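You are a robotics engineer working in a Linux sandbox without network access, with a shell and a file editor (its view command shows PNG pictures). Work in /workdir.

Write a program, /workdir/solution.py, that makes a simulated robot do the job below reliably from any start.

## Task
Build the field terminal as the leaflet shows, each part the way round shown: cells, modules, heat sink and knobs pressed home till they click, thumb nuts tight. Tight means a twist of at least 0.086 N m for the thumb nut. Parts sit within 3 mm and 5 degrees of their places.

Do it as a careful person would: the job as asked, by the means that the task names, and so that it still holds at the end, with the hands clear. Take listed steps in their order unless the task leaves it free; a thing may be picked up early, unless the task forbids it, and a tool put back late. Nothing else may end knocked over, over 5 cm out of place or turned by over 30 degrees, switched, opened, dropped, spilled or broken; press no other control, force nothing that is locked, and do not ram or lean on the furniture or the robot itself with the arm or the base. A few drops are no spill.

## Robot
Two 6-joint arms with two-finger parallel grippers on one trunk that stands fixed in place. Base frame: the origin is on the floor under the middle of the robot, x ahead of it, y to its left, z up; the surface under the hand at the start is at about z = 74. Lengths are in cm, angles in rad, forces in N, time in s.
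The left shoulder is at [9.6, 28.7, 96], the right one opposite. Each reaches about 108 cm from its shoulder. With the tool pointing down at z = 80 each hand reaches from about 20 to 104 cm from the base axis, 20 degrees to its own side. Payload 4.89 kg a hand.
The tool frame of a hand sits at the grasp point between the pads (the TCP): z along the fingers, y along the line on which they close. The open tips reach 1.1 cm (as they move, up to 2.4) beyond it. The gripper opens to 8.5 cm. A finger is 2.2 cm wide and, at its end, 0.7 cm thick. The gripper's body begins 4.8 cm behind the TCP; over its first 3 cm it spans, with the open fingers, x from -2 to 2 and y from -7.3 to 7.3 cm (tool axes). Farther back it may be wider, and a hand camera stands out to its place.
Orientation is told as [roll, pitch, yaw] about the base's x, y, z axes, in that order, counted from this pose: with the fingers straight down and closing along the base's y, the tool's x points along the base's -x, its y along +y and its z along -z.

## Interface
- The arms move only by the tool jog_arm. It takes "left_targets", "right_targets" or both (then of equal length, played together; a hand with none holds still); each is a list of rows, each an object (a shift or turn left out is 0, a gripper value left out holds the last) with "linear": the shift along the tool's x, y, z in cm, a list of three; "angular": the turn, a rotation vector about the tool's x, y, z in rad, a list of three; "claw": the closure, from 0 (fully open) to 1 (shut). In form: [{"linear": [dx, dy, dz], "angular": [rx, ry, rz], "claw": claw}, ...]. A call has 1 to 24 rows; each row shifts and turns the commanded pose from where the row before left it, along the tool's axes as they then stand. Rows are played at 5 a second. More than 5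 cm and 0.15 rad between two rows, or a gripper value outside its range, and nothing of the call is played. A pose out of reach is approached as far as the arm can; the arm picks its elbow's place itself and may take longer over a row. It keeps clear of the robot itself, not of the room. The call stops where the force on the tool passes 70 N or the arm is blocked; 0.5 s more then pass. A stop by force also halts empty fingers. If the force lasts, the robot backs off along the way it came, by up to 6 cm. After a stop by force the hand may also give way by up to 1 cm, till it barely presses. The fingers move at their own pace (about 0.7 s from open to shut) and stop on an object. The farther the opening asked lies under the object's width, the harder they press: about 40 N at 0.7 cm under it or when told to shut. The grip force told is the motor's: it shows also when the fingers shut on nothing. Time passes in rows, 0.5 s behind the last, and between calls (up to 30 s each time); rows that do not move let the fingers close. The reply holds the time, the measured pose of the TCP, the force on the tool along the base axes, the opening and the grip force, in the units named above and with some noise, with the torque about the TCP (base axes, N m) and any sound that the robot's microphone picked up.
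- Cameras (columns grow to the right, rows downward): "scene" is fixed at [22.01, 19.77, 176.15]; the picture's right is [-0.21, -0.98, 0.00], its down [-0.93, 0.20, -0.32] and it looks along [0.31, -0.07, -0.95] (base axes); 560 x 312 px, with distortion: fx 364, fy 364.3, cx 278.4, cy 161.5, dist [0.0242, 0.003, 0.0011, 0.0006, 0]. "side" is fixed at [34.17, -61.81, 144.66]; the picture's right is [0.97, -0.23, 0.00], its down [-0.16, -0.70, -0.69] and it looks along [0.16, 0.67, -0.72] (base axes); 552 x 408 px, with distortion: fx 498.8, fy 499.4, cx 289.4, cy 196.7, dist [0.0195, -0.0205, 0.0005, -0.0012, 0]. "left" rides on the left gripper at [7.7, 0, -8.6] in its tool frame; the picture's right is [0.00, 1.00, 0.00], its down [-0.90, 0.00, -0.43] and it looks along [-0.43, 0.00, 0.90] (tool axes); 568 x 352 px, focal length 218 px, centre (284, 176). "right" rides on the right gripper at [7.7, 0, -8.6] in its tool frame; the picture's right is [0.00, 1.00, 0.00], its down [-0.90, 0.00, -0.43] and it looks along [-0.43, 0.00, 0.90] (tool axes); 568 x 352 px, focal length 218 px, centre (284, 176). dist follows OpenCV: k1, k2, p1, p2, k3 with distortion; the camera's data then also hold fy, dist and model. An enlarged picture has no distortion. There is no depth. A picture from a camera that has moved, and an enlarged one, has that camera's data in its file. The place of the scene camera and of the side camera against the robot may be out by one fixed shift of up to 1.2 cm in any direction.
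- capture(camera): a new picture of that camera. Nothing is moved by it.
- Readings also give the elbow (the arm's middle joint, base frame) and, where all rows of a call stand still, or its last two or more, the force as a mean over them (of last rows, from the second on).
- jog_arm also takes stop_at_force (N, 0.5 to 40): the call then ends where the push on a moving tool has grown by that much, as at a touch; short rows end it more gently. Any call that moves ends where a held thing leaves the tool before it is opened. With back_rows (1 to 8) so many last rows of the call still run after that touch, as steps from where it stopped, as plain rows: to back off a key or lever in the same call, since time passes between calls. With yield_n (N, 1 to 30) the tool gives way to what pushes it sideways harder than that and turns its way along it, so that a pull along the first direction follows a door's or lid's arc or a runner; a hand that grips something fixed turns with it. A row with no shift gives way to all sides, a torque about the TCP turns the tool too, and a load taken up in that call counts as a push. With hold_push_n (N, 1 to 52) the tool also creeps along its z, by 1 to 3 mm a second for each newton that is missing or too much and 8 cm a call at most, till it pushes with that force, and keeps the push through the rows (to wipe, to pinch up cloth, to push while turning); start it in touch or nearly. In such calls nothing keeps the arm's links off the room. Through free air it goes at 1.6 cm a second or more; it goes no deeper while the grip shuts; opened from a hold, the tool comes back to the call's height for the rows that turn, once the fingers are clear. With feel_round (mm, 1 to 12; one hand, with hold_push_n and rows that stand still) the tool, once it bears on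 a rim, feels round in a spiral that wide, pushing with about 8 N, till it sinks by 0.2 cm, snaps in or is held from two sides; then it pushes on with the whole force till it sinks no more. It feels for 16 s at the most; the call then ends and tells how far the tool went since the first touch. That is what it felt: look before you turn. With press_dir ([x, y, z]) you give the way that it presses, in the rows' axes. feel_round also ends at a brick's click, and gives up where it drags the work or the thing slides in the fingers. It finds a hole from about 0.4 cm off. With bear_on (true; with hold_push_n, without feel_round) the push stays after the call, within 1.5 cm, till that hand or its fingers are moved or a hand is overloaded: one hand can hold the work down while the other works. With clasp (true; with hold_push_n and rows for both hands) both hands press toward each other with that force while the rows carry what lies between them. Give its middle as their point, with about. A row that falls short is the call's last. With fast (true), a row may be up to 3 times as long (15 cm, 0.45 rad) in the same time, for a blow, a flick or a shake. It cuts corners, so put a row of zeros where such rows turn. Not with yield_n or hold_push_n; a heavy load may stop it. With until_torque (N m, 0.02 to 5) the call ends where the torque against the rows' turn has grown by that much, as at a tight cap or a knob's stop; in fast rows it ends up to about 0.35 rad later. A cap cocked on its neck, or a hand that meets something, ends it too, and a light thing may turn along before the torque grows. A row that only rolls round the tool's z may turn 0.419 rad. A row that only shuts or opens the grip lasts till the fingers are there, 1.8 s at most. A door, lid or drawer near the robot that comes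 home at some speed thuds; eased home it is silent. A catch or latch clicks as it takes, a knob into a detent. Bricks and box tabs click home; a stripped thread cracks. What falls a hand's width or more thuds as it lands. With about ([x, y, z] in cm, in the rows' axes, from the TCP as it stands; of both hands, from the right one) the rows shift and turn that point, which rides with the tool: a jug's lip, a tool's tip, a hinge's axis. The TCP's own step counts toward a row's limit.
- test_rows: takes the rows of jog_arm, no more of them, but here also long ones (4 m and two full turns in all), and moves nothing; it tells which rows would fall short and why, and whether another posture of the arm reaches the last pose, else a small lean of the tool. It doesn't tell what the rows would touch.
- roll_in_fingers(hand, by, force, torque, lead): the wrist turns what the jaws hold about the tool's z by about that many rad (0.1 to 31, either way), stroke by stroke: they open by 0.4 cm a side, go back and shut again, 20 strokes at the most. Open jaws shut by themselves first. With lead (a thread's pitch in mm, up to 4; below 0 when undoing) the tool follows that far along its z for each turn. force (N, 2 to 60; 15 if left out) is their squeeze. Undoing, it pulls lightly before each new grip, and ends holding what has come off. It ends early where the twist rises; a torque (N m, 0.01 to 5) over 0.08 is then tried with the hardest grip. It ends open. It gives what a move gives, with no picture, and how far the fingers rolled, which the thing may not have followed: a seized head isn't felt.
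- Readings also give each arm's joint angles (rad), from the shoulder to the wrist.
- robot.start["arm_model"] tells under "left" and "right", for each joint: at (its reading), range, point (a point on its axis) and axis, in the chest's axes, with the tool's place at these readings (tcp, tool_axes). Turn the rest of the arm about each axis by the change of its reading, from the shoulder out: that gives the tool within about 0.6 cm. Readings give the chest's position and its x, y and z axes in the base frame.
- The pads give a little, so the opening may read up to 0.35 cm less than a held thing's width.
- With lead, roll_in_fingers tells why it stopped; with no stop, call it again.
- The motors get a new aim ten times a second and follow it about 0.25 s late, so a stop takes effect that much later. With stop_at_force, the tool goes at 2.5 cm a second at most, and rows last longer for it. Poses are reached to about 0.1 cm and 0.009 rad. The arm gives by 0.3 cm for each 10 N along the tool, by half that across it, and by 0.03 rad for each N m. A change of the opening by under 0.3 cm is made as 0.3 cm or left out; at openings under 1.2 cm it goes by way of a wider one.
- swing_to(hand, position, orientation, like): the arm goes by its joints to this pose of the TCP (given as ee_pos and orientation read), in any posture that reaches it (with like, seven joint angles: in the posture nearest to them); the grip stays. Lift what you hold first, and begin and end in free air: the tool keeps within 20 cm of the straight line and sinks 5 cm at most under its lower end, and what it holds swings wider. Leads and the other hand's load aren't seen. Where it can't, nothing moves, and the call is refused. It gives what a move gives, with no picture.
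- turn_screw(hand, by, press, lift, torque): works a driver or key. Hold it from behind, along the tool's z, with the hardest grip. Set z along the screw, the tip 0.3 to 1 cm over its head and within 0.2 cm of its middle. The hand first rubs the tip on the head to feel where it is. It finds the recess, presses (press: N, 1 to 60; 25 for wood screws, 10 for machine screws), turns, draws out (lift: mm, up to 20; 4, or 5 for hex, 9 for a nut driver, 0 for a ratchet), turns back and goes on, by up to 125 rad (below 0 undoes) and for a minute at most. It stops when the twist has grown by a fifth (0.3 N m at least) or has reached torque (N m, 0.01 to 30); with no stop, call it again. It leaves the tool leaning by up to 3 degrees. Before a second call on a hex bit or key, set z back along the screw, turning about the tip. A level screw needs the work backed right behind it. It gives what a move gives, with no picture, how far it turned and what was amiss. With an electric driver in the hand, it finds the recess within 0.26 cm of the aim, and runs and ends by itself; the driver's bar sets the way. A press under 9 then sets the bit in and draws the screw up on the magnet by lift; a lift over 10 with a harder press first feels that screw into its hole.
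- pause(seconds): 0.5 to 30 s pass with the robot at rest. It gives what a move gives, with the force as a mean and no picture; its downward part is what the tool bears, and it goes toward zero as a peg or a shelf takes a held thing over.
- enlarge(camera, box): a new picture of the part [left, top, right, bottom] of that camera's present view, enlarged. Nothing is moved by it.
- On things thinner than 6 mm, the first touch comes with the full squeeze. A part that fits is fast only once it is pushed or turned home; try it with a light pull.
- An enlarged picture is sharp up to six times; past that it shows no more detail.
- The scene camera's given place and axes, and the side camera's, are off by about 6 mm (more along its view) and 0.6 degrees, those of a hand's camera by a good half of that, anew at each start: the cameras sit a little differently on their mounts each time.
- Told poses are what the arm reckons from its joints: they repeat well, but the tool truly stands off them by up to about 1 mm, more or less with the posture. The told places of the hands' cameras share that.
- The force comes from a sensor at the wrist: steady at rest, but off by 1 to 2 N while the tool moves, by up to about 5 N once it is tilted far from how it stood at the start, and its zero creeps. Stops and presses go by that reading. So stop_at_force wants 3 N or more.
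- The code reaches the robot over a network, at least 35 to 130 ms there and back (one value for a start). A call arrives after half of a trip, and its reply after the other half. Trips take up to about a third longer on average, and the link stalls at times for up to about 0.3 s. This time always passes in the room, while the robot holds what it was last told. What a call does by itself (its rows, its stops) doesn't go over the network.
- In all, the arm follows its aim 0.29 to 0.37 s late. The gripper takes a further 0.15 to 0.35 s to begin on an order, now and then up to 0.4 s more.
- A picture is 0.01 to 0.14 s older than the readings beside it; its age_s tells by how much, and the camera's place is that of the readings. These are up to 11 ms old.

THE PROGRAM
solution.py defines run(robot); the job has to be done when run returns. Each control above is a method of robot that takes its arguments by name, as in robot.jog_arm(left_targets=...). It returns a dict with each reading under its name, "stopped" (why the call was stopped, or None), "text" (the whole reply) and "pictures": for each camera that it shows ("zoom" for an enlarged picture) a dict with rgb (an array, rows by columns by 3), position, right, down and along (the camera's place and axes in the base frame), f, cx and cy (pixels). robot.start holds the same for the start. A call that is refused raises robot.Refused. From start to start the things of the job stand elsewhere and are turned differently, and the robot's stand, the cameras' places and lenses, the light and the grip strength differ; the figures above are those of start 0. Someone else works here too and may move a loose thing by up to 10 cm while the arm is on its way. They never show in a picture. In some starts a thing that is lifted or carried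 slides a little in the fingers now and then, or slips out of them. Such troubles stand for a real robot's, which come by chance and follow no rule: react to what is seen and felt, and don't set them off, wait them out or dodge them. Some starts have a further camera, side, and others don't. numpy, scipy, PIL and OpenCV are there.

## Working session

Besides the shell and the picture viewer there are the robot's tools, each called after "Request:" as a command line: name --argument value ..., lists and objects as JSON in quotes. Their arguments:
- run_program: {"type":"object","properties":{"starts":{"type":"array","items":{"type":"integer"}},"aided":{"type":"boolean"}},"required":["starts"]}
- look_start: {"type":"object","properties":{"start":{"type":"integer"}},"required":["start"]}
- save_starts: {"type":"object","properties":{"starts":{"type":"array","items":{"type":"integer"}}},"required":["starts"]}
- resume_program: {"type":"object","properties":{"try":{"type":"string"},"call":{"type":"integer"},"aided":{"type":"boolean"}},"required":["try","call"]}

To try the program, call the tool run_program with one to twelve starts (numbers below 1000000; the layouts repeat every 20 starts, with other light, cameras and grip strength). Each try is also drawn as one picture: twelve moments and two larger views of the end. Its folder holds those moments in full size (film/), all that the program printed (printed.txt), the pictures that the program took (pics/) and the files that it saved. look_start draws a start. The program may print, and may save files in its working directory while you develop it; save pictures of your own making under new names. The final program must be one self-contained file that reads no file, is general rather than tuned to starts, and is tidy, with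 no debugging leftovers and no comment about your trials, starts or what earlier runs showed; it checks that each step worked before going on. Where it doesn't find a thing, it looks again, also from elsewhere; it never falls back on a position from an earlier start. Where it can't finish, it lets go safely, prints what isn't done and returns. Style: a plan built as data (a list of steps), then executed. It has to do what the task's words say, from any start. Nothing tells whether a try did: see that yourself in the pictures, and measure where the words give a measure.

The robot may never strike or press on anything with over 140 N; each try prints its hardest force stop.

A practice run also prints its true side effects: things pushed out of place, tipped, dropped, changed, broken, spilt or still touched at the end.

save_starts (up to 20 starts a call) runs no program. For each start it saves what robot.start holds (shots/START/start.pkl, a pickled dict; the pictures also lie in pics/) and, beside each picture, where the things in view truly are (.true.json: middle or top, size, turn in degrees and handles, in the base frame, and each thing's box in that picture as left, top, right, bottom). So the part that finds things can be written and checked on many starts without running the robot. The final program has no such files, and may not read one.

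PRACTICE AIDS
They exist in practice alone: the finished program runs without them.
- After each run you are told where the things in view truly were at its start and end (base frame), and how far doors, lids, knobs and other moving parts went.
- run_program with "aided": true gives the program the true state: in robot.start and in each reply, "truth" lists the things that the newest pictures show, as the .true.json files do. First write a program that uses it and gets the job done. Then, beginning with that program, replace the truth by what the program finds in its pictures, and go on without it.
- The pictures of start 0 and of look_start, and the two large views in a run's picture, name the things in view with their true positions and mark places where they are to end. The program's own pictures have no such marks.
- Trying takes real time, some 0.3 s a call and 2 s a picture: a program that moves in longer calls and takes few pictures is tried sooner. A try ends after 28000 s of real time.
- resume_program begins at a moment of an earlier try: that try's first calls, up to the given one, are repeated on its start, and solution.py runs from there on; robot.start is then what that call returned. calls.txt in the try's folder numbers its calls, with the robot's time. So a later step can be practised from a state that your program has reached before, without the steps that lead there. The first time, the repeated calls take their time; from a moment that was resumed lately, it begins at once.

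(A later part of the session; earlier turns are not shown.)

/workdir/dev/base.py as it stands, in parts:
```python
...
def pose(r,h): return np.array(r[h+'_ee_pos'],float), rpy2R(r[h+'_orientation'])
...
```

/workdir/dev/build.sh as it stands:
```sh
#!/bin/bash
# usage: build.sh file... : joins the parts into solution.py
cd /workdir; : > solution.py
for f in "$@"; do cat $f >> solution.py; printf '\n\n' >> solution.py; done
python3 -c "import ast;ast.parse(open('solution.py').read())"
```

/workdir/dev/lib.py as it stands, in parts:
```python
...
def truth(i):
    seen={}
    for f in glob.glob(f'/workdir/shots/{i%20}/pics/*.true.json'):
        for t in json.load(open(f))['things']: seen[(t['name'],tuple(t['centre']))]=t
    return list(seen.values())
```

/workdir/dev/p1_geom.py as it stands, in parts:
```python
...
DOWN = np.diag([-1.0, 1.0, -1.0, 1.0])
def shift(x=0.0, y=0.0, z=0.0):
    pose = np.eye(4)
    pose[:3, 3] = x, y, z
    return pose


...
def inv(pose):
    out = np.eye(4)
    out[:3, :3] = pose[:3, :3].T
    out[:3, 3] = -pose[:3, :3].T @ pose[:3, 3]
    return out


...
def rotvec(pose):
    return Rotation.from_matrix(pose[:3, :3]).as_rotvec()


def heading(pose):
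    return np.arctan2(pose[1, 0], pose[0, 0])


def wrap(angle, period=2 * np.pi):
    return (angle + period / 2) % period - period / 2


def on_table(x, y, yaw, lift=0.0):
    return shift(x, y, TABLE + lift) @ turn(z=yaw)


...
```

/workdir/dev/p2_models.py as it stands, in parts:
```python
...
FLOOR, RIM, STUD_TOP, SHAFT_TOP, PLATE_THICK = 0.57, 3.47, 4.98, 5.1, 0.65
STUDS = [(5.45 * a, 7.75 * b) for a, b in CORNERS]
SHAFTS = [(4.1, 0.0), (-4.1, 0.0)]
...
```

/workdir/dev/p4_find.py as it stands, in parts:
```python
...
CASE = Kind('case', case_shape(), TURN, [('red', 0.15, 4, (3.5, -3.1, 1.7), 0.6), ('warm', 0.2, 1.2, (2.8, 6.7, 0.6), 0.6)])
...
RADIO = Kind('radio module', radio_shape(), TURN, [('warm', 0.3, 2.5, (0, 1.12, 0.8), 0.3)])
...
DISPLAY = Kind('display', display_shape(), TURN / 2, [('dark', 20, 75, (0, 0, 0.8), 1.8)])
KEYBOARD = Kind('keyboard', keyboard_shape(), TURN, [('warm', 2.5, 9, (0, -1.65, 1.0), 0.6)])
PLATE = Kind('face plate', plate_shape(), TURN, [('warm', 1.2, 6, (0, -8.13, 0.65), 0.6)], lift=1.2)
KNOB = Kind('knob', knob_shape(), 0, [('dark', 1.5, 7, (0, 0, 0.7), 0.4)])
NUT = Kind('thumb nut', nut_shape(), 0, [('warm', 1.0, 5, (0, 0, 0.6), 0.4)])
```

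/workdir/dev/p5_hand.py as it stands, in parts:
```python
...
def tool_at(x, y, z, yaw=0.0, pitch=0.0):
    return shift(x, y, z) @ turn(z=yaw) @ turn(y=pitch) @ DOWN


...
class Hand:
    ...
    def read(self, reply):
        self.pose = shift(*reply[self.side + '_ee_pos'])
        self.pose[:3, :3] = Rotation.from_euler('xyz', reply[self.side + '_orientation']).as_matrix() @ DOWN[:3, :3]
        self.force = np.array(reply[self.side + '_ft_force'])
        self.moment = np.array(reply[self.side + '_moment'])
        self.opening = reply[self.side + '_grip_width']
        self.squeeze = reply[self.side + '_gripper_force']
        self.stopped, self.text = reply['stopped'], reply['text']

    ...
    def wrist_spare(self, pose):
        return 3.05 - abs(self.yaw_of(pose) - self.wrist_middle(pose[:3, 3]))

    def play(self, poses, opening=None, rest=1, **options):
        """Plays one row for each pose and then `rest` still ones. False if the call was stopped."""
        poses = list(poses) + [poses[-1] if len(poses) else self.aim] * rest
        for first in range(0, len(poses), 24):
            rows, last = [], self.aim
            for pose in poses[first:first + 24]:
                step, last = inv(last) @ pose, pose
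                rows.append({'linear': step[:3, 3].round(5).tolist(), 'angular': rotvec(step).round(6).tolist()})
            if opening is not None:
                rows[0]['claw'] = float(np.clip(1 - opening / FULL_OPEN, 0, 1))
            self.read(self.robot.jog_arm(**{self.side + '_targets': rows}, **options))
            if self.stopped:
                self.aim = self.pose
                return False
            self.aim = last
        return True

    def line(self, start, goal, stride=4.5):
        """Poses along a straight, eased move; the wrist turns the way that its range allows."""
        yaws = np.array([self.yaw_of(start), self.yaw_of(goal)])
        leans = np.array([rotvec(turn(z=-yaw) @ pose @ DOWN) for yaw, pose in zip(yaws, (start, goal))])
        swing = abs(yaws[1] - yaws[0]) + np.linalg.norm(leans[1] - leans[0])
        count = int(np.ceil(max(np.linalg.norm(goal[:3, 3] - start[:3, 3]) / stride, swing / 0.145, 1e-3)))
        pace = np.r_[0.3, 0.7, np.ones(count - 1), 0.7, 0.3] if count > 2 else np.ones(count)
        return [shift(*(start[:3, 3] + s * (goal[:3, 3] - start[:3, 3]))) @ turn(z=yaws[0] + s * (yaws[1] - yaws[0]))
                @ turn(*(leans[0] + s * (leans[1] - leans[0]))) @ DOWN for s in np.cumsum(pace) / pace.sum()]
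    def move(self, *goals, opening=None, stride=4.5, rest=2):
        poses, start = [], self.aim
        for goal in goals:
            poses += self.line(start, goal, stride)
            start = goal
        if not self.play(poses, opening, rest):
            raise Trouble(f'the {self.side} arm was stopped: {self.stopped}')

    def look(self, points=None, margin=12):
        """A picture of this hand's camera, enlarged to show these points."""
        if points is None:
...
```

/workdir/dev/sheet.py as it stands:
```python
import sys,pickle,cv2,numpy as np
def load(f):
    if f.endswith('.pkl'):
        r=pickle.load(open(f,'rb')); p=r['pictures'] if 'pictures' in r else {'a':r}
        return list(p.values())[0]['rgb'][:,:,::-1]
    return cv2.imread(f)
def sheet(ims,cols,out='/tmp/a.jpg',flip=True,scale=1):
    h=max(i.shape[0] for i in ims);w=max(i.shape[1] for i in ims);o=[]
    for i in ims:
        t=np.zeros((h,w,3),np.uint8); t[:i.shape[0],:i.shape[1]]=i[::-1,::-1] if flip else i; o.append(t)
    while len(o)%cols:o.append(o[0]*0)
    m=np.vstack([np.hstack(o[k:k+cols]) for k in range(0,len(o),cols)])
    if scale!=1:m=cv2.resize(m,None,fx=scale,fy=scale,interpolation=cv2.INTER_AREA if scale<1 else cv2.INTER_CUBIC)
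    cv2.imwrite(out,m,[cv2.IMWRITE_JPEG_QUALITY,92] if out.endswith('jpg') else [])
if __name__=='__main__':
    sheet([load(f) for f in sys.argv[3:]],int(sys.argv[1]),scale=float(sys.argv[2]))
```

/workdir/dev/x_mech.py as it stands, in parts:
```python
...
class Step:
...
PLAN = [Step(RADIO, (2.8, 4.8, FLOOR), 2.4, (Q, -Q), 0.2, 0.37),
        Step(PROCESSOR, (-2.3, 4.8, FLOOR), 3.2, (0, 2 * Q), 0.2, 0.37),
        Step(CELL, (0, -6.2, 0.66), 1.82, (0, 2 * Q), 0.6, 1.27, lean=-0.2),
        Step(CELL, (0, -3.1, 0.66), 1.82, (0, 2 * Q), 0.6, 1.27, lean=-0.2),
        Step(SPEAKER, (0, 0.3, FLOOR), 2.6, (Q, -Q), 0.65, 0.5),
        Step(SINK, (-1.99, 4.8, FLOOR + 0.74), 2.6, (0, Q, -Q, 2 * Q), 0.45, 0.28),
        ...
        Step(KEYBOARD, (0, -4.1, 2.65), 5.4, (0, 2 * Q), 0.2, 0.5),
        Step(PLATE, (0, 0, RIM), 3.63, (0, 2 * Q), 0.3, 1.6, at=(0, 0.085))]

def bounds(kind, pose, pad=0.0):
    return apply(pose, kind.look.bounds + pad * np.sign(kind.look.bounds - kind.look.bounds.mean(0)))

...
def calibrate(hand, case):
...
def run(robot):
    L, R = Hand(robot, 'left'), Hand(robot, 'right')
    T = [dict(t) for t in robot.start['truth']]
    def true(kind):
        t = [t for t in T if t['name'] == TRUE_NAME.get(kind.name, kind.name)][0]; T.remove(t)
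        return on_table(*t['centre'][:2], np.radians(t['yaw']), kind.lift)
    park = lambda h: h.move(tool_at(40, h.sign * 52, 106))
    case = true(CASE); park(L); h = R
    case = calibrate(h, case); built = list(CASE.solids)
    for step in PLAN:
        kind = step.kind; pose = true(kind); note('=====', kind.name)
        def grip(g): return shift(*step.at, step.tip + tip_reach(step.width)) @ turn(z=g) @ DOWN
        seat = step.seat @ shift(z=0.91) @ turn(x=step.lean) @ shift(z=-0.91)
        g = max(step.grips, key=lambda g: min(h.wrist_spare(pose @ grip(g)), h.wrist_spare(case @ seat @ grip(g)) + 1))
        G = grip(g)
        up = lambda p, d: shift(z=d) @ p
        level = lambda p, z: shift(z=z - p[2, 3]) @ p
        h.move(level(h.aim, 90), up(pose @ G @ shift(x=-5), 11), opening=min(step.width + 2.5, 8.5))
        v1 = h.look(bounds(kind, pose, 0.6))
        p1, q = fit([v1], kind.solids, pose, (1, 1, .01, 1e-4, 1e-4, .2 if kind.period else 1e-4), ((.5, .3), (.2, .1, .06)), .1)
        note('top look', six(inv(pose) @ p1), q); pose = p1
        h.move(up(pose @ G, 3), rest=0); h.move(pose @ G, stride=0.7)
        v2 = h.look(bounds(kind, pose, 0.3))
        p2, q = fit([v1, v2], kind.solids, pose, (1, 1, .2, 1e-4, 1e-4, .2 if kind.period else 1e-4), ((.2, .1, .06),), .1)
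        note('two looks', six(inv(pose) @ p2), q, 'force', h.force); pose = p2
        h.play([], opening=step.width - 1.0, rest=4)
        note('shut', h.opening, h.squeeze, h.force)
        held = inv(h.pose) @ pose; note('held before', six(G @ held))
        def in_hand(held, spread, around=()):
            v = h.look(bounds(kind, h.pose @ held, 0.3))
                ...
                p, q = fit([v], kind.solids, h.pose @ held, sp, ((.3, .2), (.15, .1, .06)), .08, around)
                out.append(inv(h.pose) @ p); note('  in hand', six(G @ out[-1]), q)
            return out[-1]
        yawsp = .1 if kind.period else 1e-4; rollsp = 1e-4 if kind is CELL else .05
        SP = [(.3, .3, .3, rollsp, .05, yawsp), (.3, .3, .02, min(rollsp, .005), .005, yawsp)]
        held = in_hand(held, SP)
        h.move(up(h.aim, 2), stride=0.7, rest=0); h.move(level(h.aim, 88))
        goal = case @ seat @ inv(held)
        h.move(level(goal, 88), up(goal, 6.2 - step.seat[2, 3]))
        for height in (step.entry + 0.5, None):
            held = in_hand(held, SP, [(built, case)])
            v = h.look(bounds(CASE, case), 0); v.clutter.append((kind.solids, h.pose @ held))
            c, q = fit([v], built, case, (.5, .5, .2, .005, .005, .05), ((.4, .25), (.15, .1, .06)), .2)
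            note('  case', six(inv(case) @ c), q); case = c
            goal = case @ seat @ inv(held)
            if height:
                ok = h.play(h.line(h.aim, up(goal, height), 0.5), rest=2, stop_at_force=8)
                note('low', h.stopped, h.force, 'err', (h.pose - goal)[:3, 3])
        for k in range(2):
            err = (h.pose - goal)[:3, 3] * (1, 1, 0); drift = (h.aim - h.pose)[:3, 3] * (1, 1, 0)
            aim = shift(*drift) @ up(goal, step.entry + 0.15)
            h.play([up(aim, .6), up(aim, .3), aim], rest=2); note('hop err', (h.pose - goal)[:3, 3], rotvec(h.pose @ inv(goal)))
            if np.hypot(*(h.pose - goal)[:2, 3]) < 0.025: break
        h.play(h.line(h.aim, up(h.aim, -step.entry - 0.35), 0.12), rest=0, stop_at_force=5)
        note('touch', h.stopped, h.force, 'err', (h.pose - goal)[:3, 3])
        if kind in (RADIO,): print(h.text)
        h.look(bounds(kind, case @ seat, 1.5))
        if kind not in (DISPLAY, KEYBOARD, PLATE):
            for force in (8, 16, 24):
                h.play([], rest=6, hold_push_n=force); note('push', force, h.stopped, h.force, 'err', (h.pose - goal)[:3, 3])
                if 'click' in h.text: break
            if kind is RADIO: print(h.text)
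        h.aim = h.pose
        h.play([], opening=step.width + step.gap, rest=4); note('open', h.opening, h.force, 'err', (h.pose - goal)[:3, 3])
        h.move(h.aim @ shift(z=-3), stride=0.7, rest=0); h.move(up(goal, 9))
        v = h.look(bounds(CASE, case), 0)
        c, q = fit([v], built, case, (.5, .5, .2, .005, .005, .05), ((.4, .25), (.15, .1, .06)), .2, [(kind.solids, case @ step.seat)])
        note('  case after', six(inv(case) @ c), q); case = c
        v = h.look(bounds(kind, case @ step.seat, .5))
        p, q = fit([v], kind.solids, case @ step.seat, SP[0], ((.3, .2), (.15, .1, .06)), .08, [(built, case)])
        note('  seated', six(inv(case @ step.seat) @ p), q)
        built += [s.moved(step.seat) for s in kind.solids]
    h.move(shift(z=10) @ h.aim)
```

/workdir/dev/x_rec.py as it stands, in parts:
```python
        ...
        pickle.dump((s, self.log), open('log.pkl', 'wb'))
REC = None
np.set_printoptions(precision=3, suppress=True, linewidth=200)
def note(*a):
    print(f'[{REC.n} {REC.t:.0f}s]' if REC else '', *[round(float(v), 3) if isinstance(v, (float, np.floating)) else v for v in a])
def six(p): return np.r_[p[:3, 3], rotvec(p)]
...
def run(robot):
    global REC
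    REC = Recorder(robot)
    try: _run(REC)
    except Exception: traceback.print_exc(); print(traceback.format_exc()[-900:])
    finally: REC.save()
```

View /workdir/runs/009_start0/film.png

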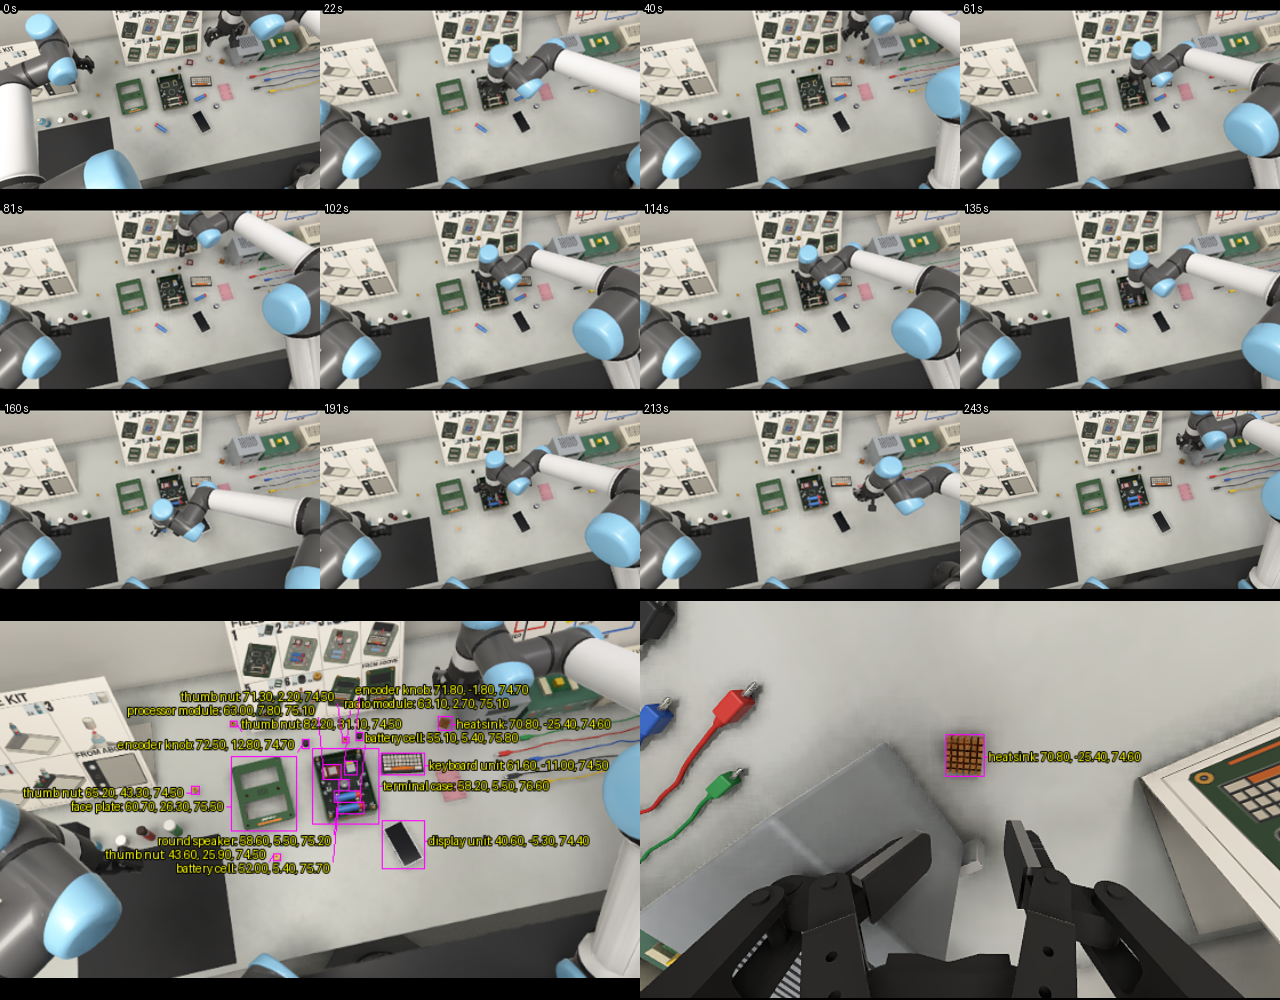

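```bash
cd /workdir; sed 's/stopped in row \([0-9]*\) (right hand): the force on the tool changed.*tool got/STOP\1/' runs/009_start0/printed.txt | sed -n 131,152p
cat >> dev/lib.py <<'E'
def log(run):
    return pickle.load(open(glob.glob(f'/workdir/runs/{run}*/log.pkl')[0],'rb'))
def rgb(L,n): return cv2.imdecode(list(L[n-1][2]['pictures'].values())[0]['rgb'],1)[:,:,::-1]
E
python3 - <<'E'
import sys; sys.path.insert(0,'/workdir/dev')
from lib import *
s,L=log('009')
print([i+1 for i,l in enumerate(L) if l[2]['pictures']])
print(L[37][2].keys(), L[36][2].get('heard'))
sheet([rgb(L,n) for n in (22,29,30,56,57,83,84,110,149)],3,scale=.8)
E
```

```text
[113 183s] hop err [-0.039  0.02   0.55 ] [-0.008  0.002  0.001]
[114 185s] touch STOP6 [ 0.4 -0.7  0.4] err [-0.019 -0.     0.41 ]
[116 187s] push 8 None [ 0.5 -2.6  9.1] err [-0.019  0.01   0.41 ]
[117 189s] push 16 None [ 0.6 -4.3 16.5] err [-0.079  0.02   0.08 ]
[118 191s] push 24 None [-2.7 -6.6 25.6] err [-0.089  0.02   0.07 ]
[119 193s] open 2.32 [ 0.1 -0.6  3.8] err [-0.039  0.03   0.1  ]
[122 197s]   case after [ 0.022 -0.087 -0.017 -0.    -0.001  0.   ] 0.906
[123 197s]   seated [-0.099  0.019  0.317 -0.     0.006  0.001] 0.978
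[123 197s] ===== speaker
[125 202s] top look [ 0.036 -0.032 -0.001 -0.     0.    -0.   ] 1.0
[128 206s] two looks [ 0.006  0.001  0.025 -0.    -0.     0.   ] 0.965 force [-0.6 -0.4  1.3]
[129 208s] shut 2.6 35.2 [-1.4 -0.2  8.1]
[129 208s] held before [-0.047  0.165  0.667  0.014  0.002 -0.004]
[130 208s]   in hand [ 0.026  0.22   0.578  0.021 -0.011 -0.004] 0.976
[130 208s]   in hand [ 0.008  0.152  0.655  0.013  0.001 -0.004] 0.982
[134 216s]   in hand [ 0.026  0.187  0.641  0.069 -0.021 -0.004] 0.958
[134 216s]   in hand [ 0.003  0.147  0.651  0.012 -0.    -0.004] 0.992
[135 216s]   case [-0.026 -0.034  0.007 -0.001 -0.001 -0.   ] 0.899
[136 220s] low STOP13 [ 0.5 -0.5  0.7] err [-0.198  0.069  0.502]
[137 220s]   in hand [ 0.013  0.145  0.704  0.064 -0.007 -0.004] 0.929
[137 220s]   in hand [ 0.008  0.169  0.648  0.014 -0.001 -0.004] 0.977
[138 220s]   case [-0.008  0.011  0.014  0.001  0.    -0.001] 0.884
[4, 6, 8, 10, 12, 14, 17, 20, 22, 26, 27, 29, 30, 34, 41, 42, 44, 47, 49, 53, 54, 56, 57, 61, 68, 69, 71, 74, 76, 80, 81, 83, 84, 87, 94, 95, 97, 100, 102, 107, 108, 110, 111, 115, 122, 123, 125, 128, 130, 134, 135, 137, 138, 142, 149, 150, 152]
dict_keys(['stopped', 'text', 'time_s', 'left_ee_pos', 'left_orientation', 'left_ft_force', 'left_mean force', 'left_moment', 'left_grip_width', 'left_gripper_force', 'left_joint angles', 'left_elbow', 'right_ee_pos', 'right_orientation', 'right_ft_force', 'right_mean force', 'right_moment', 'right_grip_width', 'right_gripper_force', 'right_joint angles', 'right_elbow', "right joints allow a turn about the tool's z of", 'chest position', 'chest axes', 'truth', 'pictures']) snap
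```

View /tmp/a.jpg

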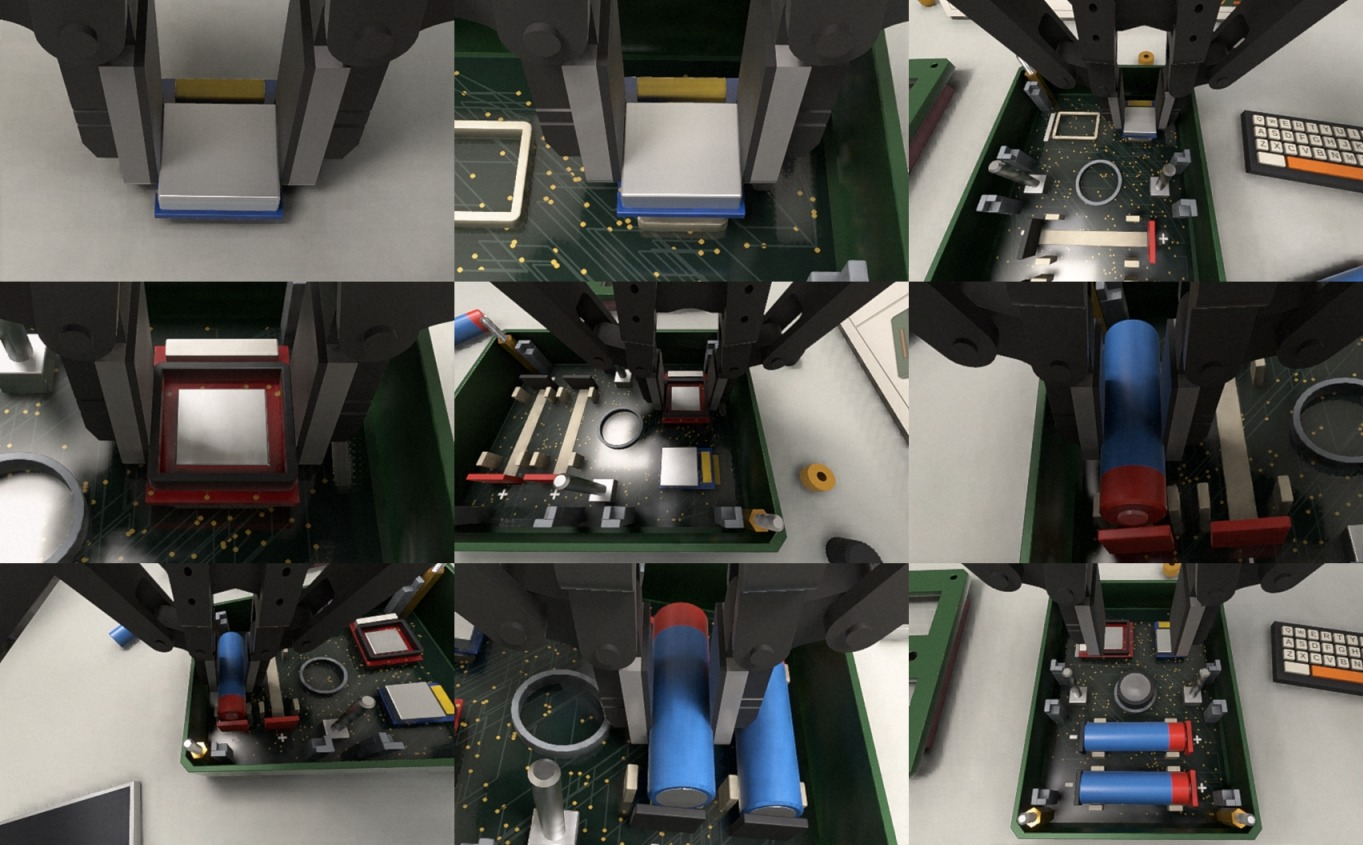

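```bash
cd /workdir; python3 - <<'E'
import re
s=open('dev/p5_hand.py').read()
s=s.replace("""            if self.stopped:
                self.aim = self.pose
                return False
            self.aim = last
        return True
""","""            if self.stopped:
                self.aim = self.pose
                return False
            self.aim = last
        return True

    def settle(self):
        \"\"\"At rest in free air, the measured pose tells where the commanded one lies.\"\"\"
        self.aim = self.aim.copy()
        if np.linalg.norm((self.aim - self.pose)[:3, 3]) > 0.13:
            self.aim[:3, 3] = self.pose[:3, 3]
        if np.linalg.norm(rotvec(self.aim @ inv(self.pose))) > 0.012:
            self.aim[:3, :3] = self.pose[:3, :3]
""")
s=s.replace("""arm was stopped: {self.stopped}')
""","""arm was stopped: {self.stopped}')
        if rest >= 2:
            self.settle()
""")
s=s.replace("self.stopped, self.text = reply['stopped'], reply['text']","self.stopped, self.text, self.heard = reply['stopped'], reply['text'], reply.get('heard', '')")
s=s.replace("""            if self.stopped:
                self.aim = self.pose
                return False""","""            if self.stopped:
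                self.aim = shift(*(self.pose - last)[:3, 3]) @ last if 'as far along' in self.stopped else self.pose
                return False""")
open('dev/p5_hand.py','w').write(s)
s=open('dev/x_mech.py').read()
s=s.replace("at=(0, 0.085))]","""at=(0, 0.085))]
PLAN += [Step(KNOB, (x, y, 4.2), 1.79, np.arange(8) * Q / 2, 0.45, 0.9) for x, y in SHAFTS]
PLAN += [Step(NUT, (x, y, STUD_TOP - 0.3), 1.57, np.arange(8) * Q / 2, 0.35, 0.3) for x, y in STUDS]""")
s=s.replace("""case = true(CASE); park(L); h = R
    case = calibrate(h, case); built = list(CASE.solids)""","""case = true(CASE); park(R); case = calibrate(L, case); park(L); h = R
    case = calibrate(h, case); built = list(CASE.solids)""")
s=s.replace("note('=====', kind.name)","""note('=====', kind.name)
        want = L if pose[1, 3] > 12 else R if pose[1, 3] < -12 else h
        if want is not h: h.move(shift(z=100 - h.aim[2, 3]) @ h.aim); park(h); h = want; h.move(tool_at(55, h.sign * 20, 100))
        if not kind.period: pose = on_table(*pose[:2, 3], heading(case))""")
s=s.replace("key=lambda g: min(h.wrist_spare(pose @ grip(g)), h.wrist_spare(case @ seat @ grip(g)) + 1))","key=lambda g: min(3 - abs(wrap(heading(pose @ grip(g) @ DOWN) - np.arctan2(pose[1, 3] - 5, pose[0, 3] - 45))), 3 * h.wrist_spare(pose @ grip(g)), 3 * h.wrist_spare(case @ seat @ grip(g))))")
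s=s.replace("h.move(up(pose @ G, 3), rest=0); h.move(pose @ G, stride=0.7)","h.move(up(pose @ G, 3)); h.move(pose @ G, stride=0.7)")
s=s.replace("        if kind in (RADIO,): print(h.text)\n","").replace("            if kind is RADIO: print(h.text)\n","")
s=s.replace("if 'click' in h.text: break","if h.heard: break").replace("(DISPLAY, KEYBOARD, PLATE):","(NUT,):").replace("(8, 16, 24)","(8, 16, 24, 32) if kind not in (DISPLAY, KEYBOARD, PLATE) else (6, 14, 24)")
s=s.replace("        h.aim = h.pose\n","""        if kind is NUT:
            for k in range(5):
                h.read(robot.roll_in_fingers(hand=h.side, by=25, force=15, torque=0.11, lead=0.8))
                note('roll', h.stopped, h.force, h.moment, h.opening, 'err', (h.pose - goal)[:3, 3], h.text.split('\\n')[-2:], h.text.split('\\n')[0])
                h.look(bounds(kind, case @ seat, 1.5))
                if h.stopped: break
        h.aim = h.pose
""")
s=s.replace("up(goal, 6.2 - step.seat[2, 3])","up(goal, 6.6 - step.seat[2, 3])").replace("h.move(up(goal, 9))","h.move(shift(z=6) @ h.aim)")
open('dev/x_mech.py','w').write(s)
s=open('dev/x_rec.py').read()
s=s.replace("*[round(float(v), 3) if isinstance(v, (float, np.floating)) else v for v in a]","*[round(float(v), 3) if isinstance(v, (float, np.floating)) else v[:17] if isinstance(v, str) and 'as far along' in v else v for v in a], file=OUT, flush=True").replace("REC = None","REC = None; OUT = open('notes.txt', 'w')").replace("traceback.print_exc(); ","")
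open('dev/x_rec.py','w').write(s)
E
dev/build.sh dev/p[1-5]_*.py dev/x_mech.py dev/x_rec.py; python3 - <<'E'
import sys; sys.path.insert(0,'/workdir/dev')
from lib import *
for i in range(20):
    T=truth(i); print(i,[ (t['name'][:5],t['centre'][:2]) for t in T if t['centre'][0]>68 and t['centre'][1]<-15 or t['centre'][0]>80], len(T))
E
```

```text
0 [('heat ', [70.8, -25.4]), ('radio', [74.1, -19.2]), ('thumb', [82.2, 31.1])] 16
1 [('keybo', [75.8, -23.0]), ('proce', [92.7, -28.9]), ('radio', [80.7, 13.7]), ('thumb', [81.5, 20.4])] 16
2 [('batte', [77.5, -15.2]), ('radio', [75.3, -22.3])] 16
3 [('round', [87.2, -21.9]), ('batte', [69.1, -17.3])] 16
4 [('round', [87.5, -34.7]), ('batte', [69.8, -21.6])] 16
5 [('displ', [83.0, -27.3]), ('thumb', [82.5, 29.2])] 16
6 [('radio', [69.3, -19.2])] 16
7 [('proce', [84.9, -22.2]), ('heat ', [69.9, -23.5]), ('thumb', [88.9, 31.0])] 16
8 [('batte', [77.8, -30.8]), ('radio', [88.3, -30.2]), ('encod', [72.5, -21.9])] 16
9 [('proce', [76.3, -20.9]), ('heat ', [86.3, -24.5])] 16
10 [('batte', [76.0, -32.7]), ('heat ', [75.2, -19.8]), ('radio', [90.7, -32.1]), ('thumb', [85.7, 24.6])] 16
11 [('round', [79.4, -25.1]), ('batte', [70.5, -17.3]), ('proce', [73.4, -27.4]), ('radio', [78.5, -15.8])] 16
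12 [('batte', [75.5, -16.4])] 16
13 [('round', [78.5, -27.8]), ('displ', [73.8, -16.5]), ('batte', [86.7, -24.4]), ('heat ', [83.9, -5.1]), ('thumb', [83.3, 26.9])] 16
14 [('radio', [81.0, -13.1])] 16
15 [('round', [86.2, -29.7]), ('displ', [78.4, -19.2]), ('batte', [82.7, 0.6]), ('proce', [79.0, -30.7]), ('heat ', [88.9, -35.0]), ('radio', [73.1, -39.5]), ('thumb', [89.5, 19.2]), ('encod', [82.5, 26.7])] 16
16 [('round', [77.6, -15.5]), ('batte', [87.5, -27.9]), ('proce', [71.4, -18.9]), ('thumb', [87.8, 24.6])] 16
17 [('heat ', [80.1, 3.4]), ('radio', [77.8, -24.1]), ('thumb', [80.5, 22.7]), ('thumb', [92.5, 26.0]), ('thumb', [83.9, 28.0])] 16
18 [('round', [70.2, -16.8])] 16
19 [('proce', [86.6, -27.9]), ('heat ', [69.9, -22.7]), ('thumb', [81.9, 29.1])] 16
```

Request:
run_program --starts '[6,18]' --aided true

```text
start 6: the program ran to its end; ended at 1200 s after 447 calls; force stops 0; side effects: none; picture: runs/010_start6/film.png
truly, at the start (base frame, cm): terminal case middle [56.5, 1.7, 76.6], turned -84.0 degrees; round speaker middle [47.0, -36.2, 74.6], turned -1.0 degrees; keyboard unit middle [35.5, -14.0, 74.5], turned 81.0 degrees; display unit middle [58.3, -15.5, 74.4], turned 26.0 degrees; face plate middle [62.4, 18.7, 75.5], turned -100.0 degrees; battery cell middle [73.0, -5.5, 74.9], turned 179.0 degrees; battery cell middle [48.8, -17.0, 74.9], turned -100.0 degrees; processor module middle [65.8, -24.8, 74.5], turned 16.0 degrees; heat sink middle [70.7, -10.8, 74.6], turned -35.0 degrees; radio module middle [69.3, -19.2, 74.5], turned 102.0 degrees; thumb nut middle [78.0, 30.6, 74.5], turned 107.0 degrees; thumb nut middle [75.0, 6.9, 74.5], turned -170.0 degrees; thumb nut middle [55.6, 34.1, 74.5], turned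 -59.0 degrees; thumb nut middle [76.3, 0.5, 74.5], turned -171.0 degrees; encoder knob middle [49.0, 14.1, 74.7], turned 24.0 degrees; encoder knob middle [42.1, 26.9, 74.7], turned -127.0 degrees
truly, at the end (base frame, cm): terminal case middle [56.4, 1.7, 76.6], turned -83.0 degrees; round speaker middle [56.7, 1.7, 75.2], turned -2.0 degrees; keyboard unit middle [52.4, 1.1, 77.2], turned -83.0 degrees; display unit middle [60.5, 2.2, 77.1], turned -83.0 degrees; face plate middle [56.5, 1.7, 77.9], turned -83.0 degrees; battery cell middle [50.3, 0.9, 75.6], turned -83.0 degrees; battery cell middle [53.4, 1.3, 75.6], turned -83.0 degrees; processor module middle [60.9, 4.6, 75.1], turned -83.0 degrees; heat sink middle [60.9, 4.3, 76.0], turned -83.0 degrees; radio module middle [61.5, -0.5, 75.1], turned -82.0 degrees; thumb nut middle [64.8, -2.8, 78.8], turned -127.0 degrees; thumb nut middle [48.1, 6.1, 78.8], turned 178.0 degrees; thumb nut middle [63.4, 8.1, 78.8], turned -75.0 degrees; thumb nut middle [50.5, -4.9, 78.9], turned 109.0 degrees; encoder knob middle [57.0, -2.4, 79.0], turned 24.0 degrees; encoder knob middle [55.9, 5.7, 79.0], turned -126.0 degrees

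start 18: the program ran to its end; ended at 138 s after 63 calls; force stops 1, the hardest at 70 N; side effects: rig supply is still touched; picture: runs/010_start18/film.png
truly, at the start (base frame, cm): terminal case middle [55.7, -3.6, 76.6], turned 91.0 degrees; round speaker middle [70.2, -16.8, 74.6], turned -148.0 degrees; keyboard unit middle [49.9, -19.4, 74.5], turned 48.0 degrees; display unit middle [71.3, 3.2, 74.4], turned 108.0 degrees; face plate middle [55.9, 14.1, 75.5], turned -89.0 degrees; battery cell middle [43.6, -34.5, 74.9], turned -28.0 degrees; battery cell middle [38.9, -14.7, 74.9], turned 2.0 degrees; processor module middle [63.3, -34.7, 74.5], turned -131.0 degrees; heat sink middle [50.9, -41.6, 74.6], turned 178.0 degrees; radio module middle [66.2, -27.2, 74.5], turned 152.0 degrees; thumb nut middle [71.8, 24.8, 74.5], turned -99.0 degrees; thumb nut middle [32.2, 2.5, 74.5], turned -141.0 degrees; thumb nut middle [67.6, 12.1, 74.5], turned 162.0 degrees; thumb nut middle [42.1, 15.8, 74.5], turned -172.0 degrees; encoder knob middle [59.9, -20.7, 74.7], turned 36.0 degrees; encoder knob middle [68.0, -7.3, 74.7], turned 60.0 degrees
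truly, at the end (base frame, cm): terminal case middle [55.7, -3.6, 76.6], turned 90.0 degrees; round speaker middle [70.2, -16.8, 74.6], turned -148.0 degrees; keyboard unit middle [49.9, -19.4, 74.5], turned 48.0 degrees; display unit middle [71.3, 3.2, 74.4], turned 108.0 degrees; face plate middle [55.9, 14.1, 75.5], turned -89.0 degrees; battery cell middle [43.6, -34.5, 74.9], turned -28.0 degrees; battery cell middle [38.9, -14.7, 74.9], turned 2.0 degrees; processor module middle [63.3, -34.7, 74.5], turned -131.0 degrees; heat sink middle [50.9, -41.6, 74.6], turned 178.0 degrees; radio module middle [50.9, -0.9, 75.1], turned 90.0 degrees; thumb nut middle [71.8, 24.8, 74.5], turned -99.0 degrees; thumb nut middle [32.2, 2.5, 74.5], turned -141.0 degrees; thumb nut middle [67.6, 12.1, 74.5], turned 162.0 degrees; thumb nut middle [42.1, 15.8, 74.5], turned -172.0 degrees; encoder knob middle [59.9, -20.7, 74.7], turned 36.0 degrees; encoder knob middle [68.0, -7.3, 74.7], turned 60.0 degrees
Traceback (most recent call last):
  File "solution.py", line 872, in run
    try: _run(REC)
         ~~~~^^^^^
  File "solution.py", line 786, in run
    h.move(up(pose @ G, 3)); h.move(pose @ G, stride=0.7)
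    ~~~~~~^^^^^^^^^^^^^^^^^
  File "solution.py", line 693, in move
    raise Trouble(f'the {self.side} arm was stopped: {self.stopped}')
<run_path>.Trouble: the right arm was stopped: stopped in row 7 (right hand): the force on the tool passed its limit at 70 N (the readings are from after the stop); the commanded pose is now the measured one
```

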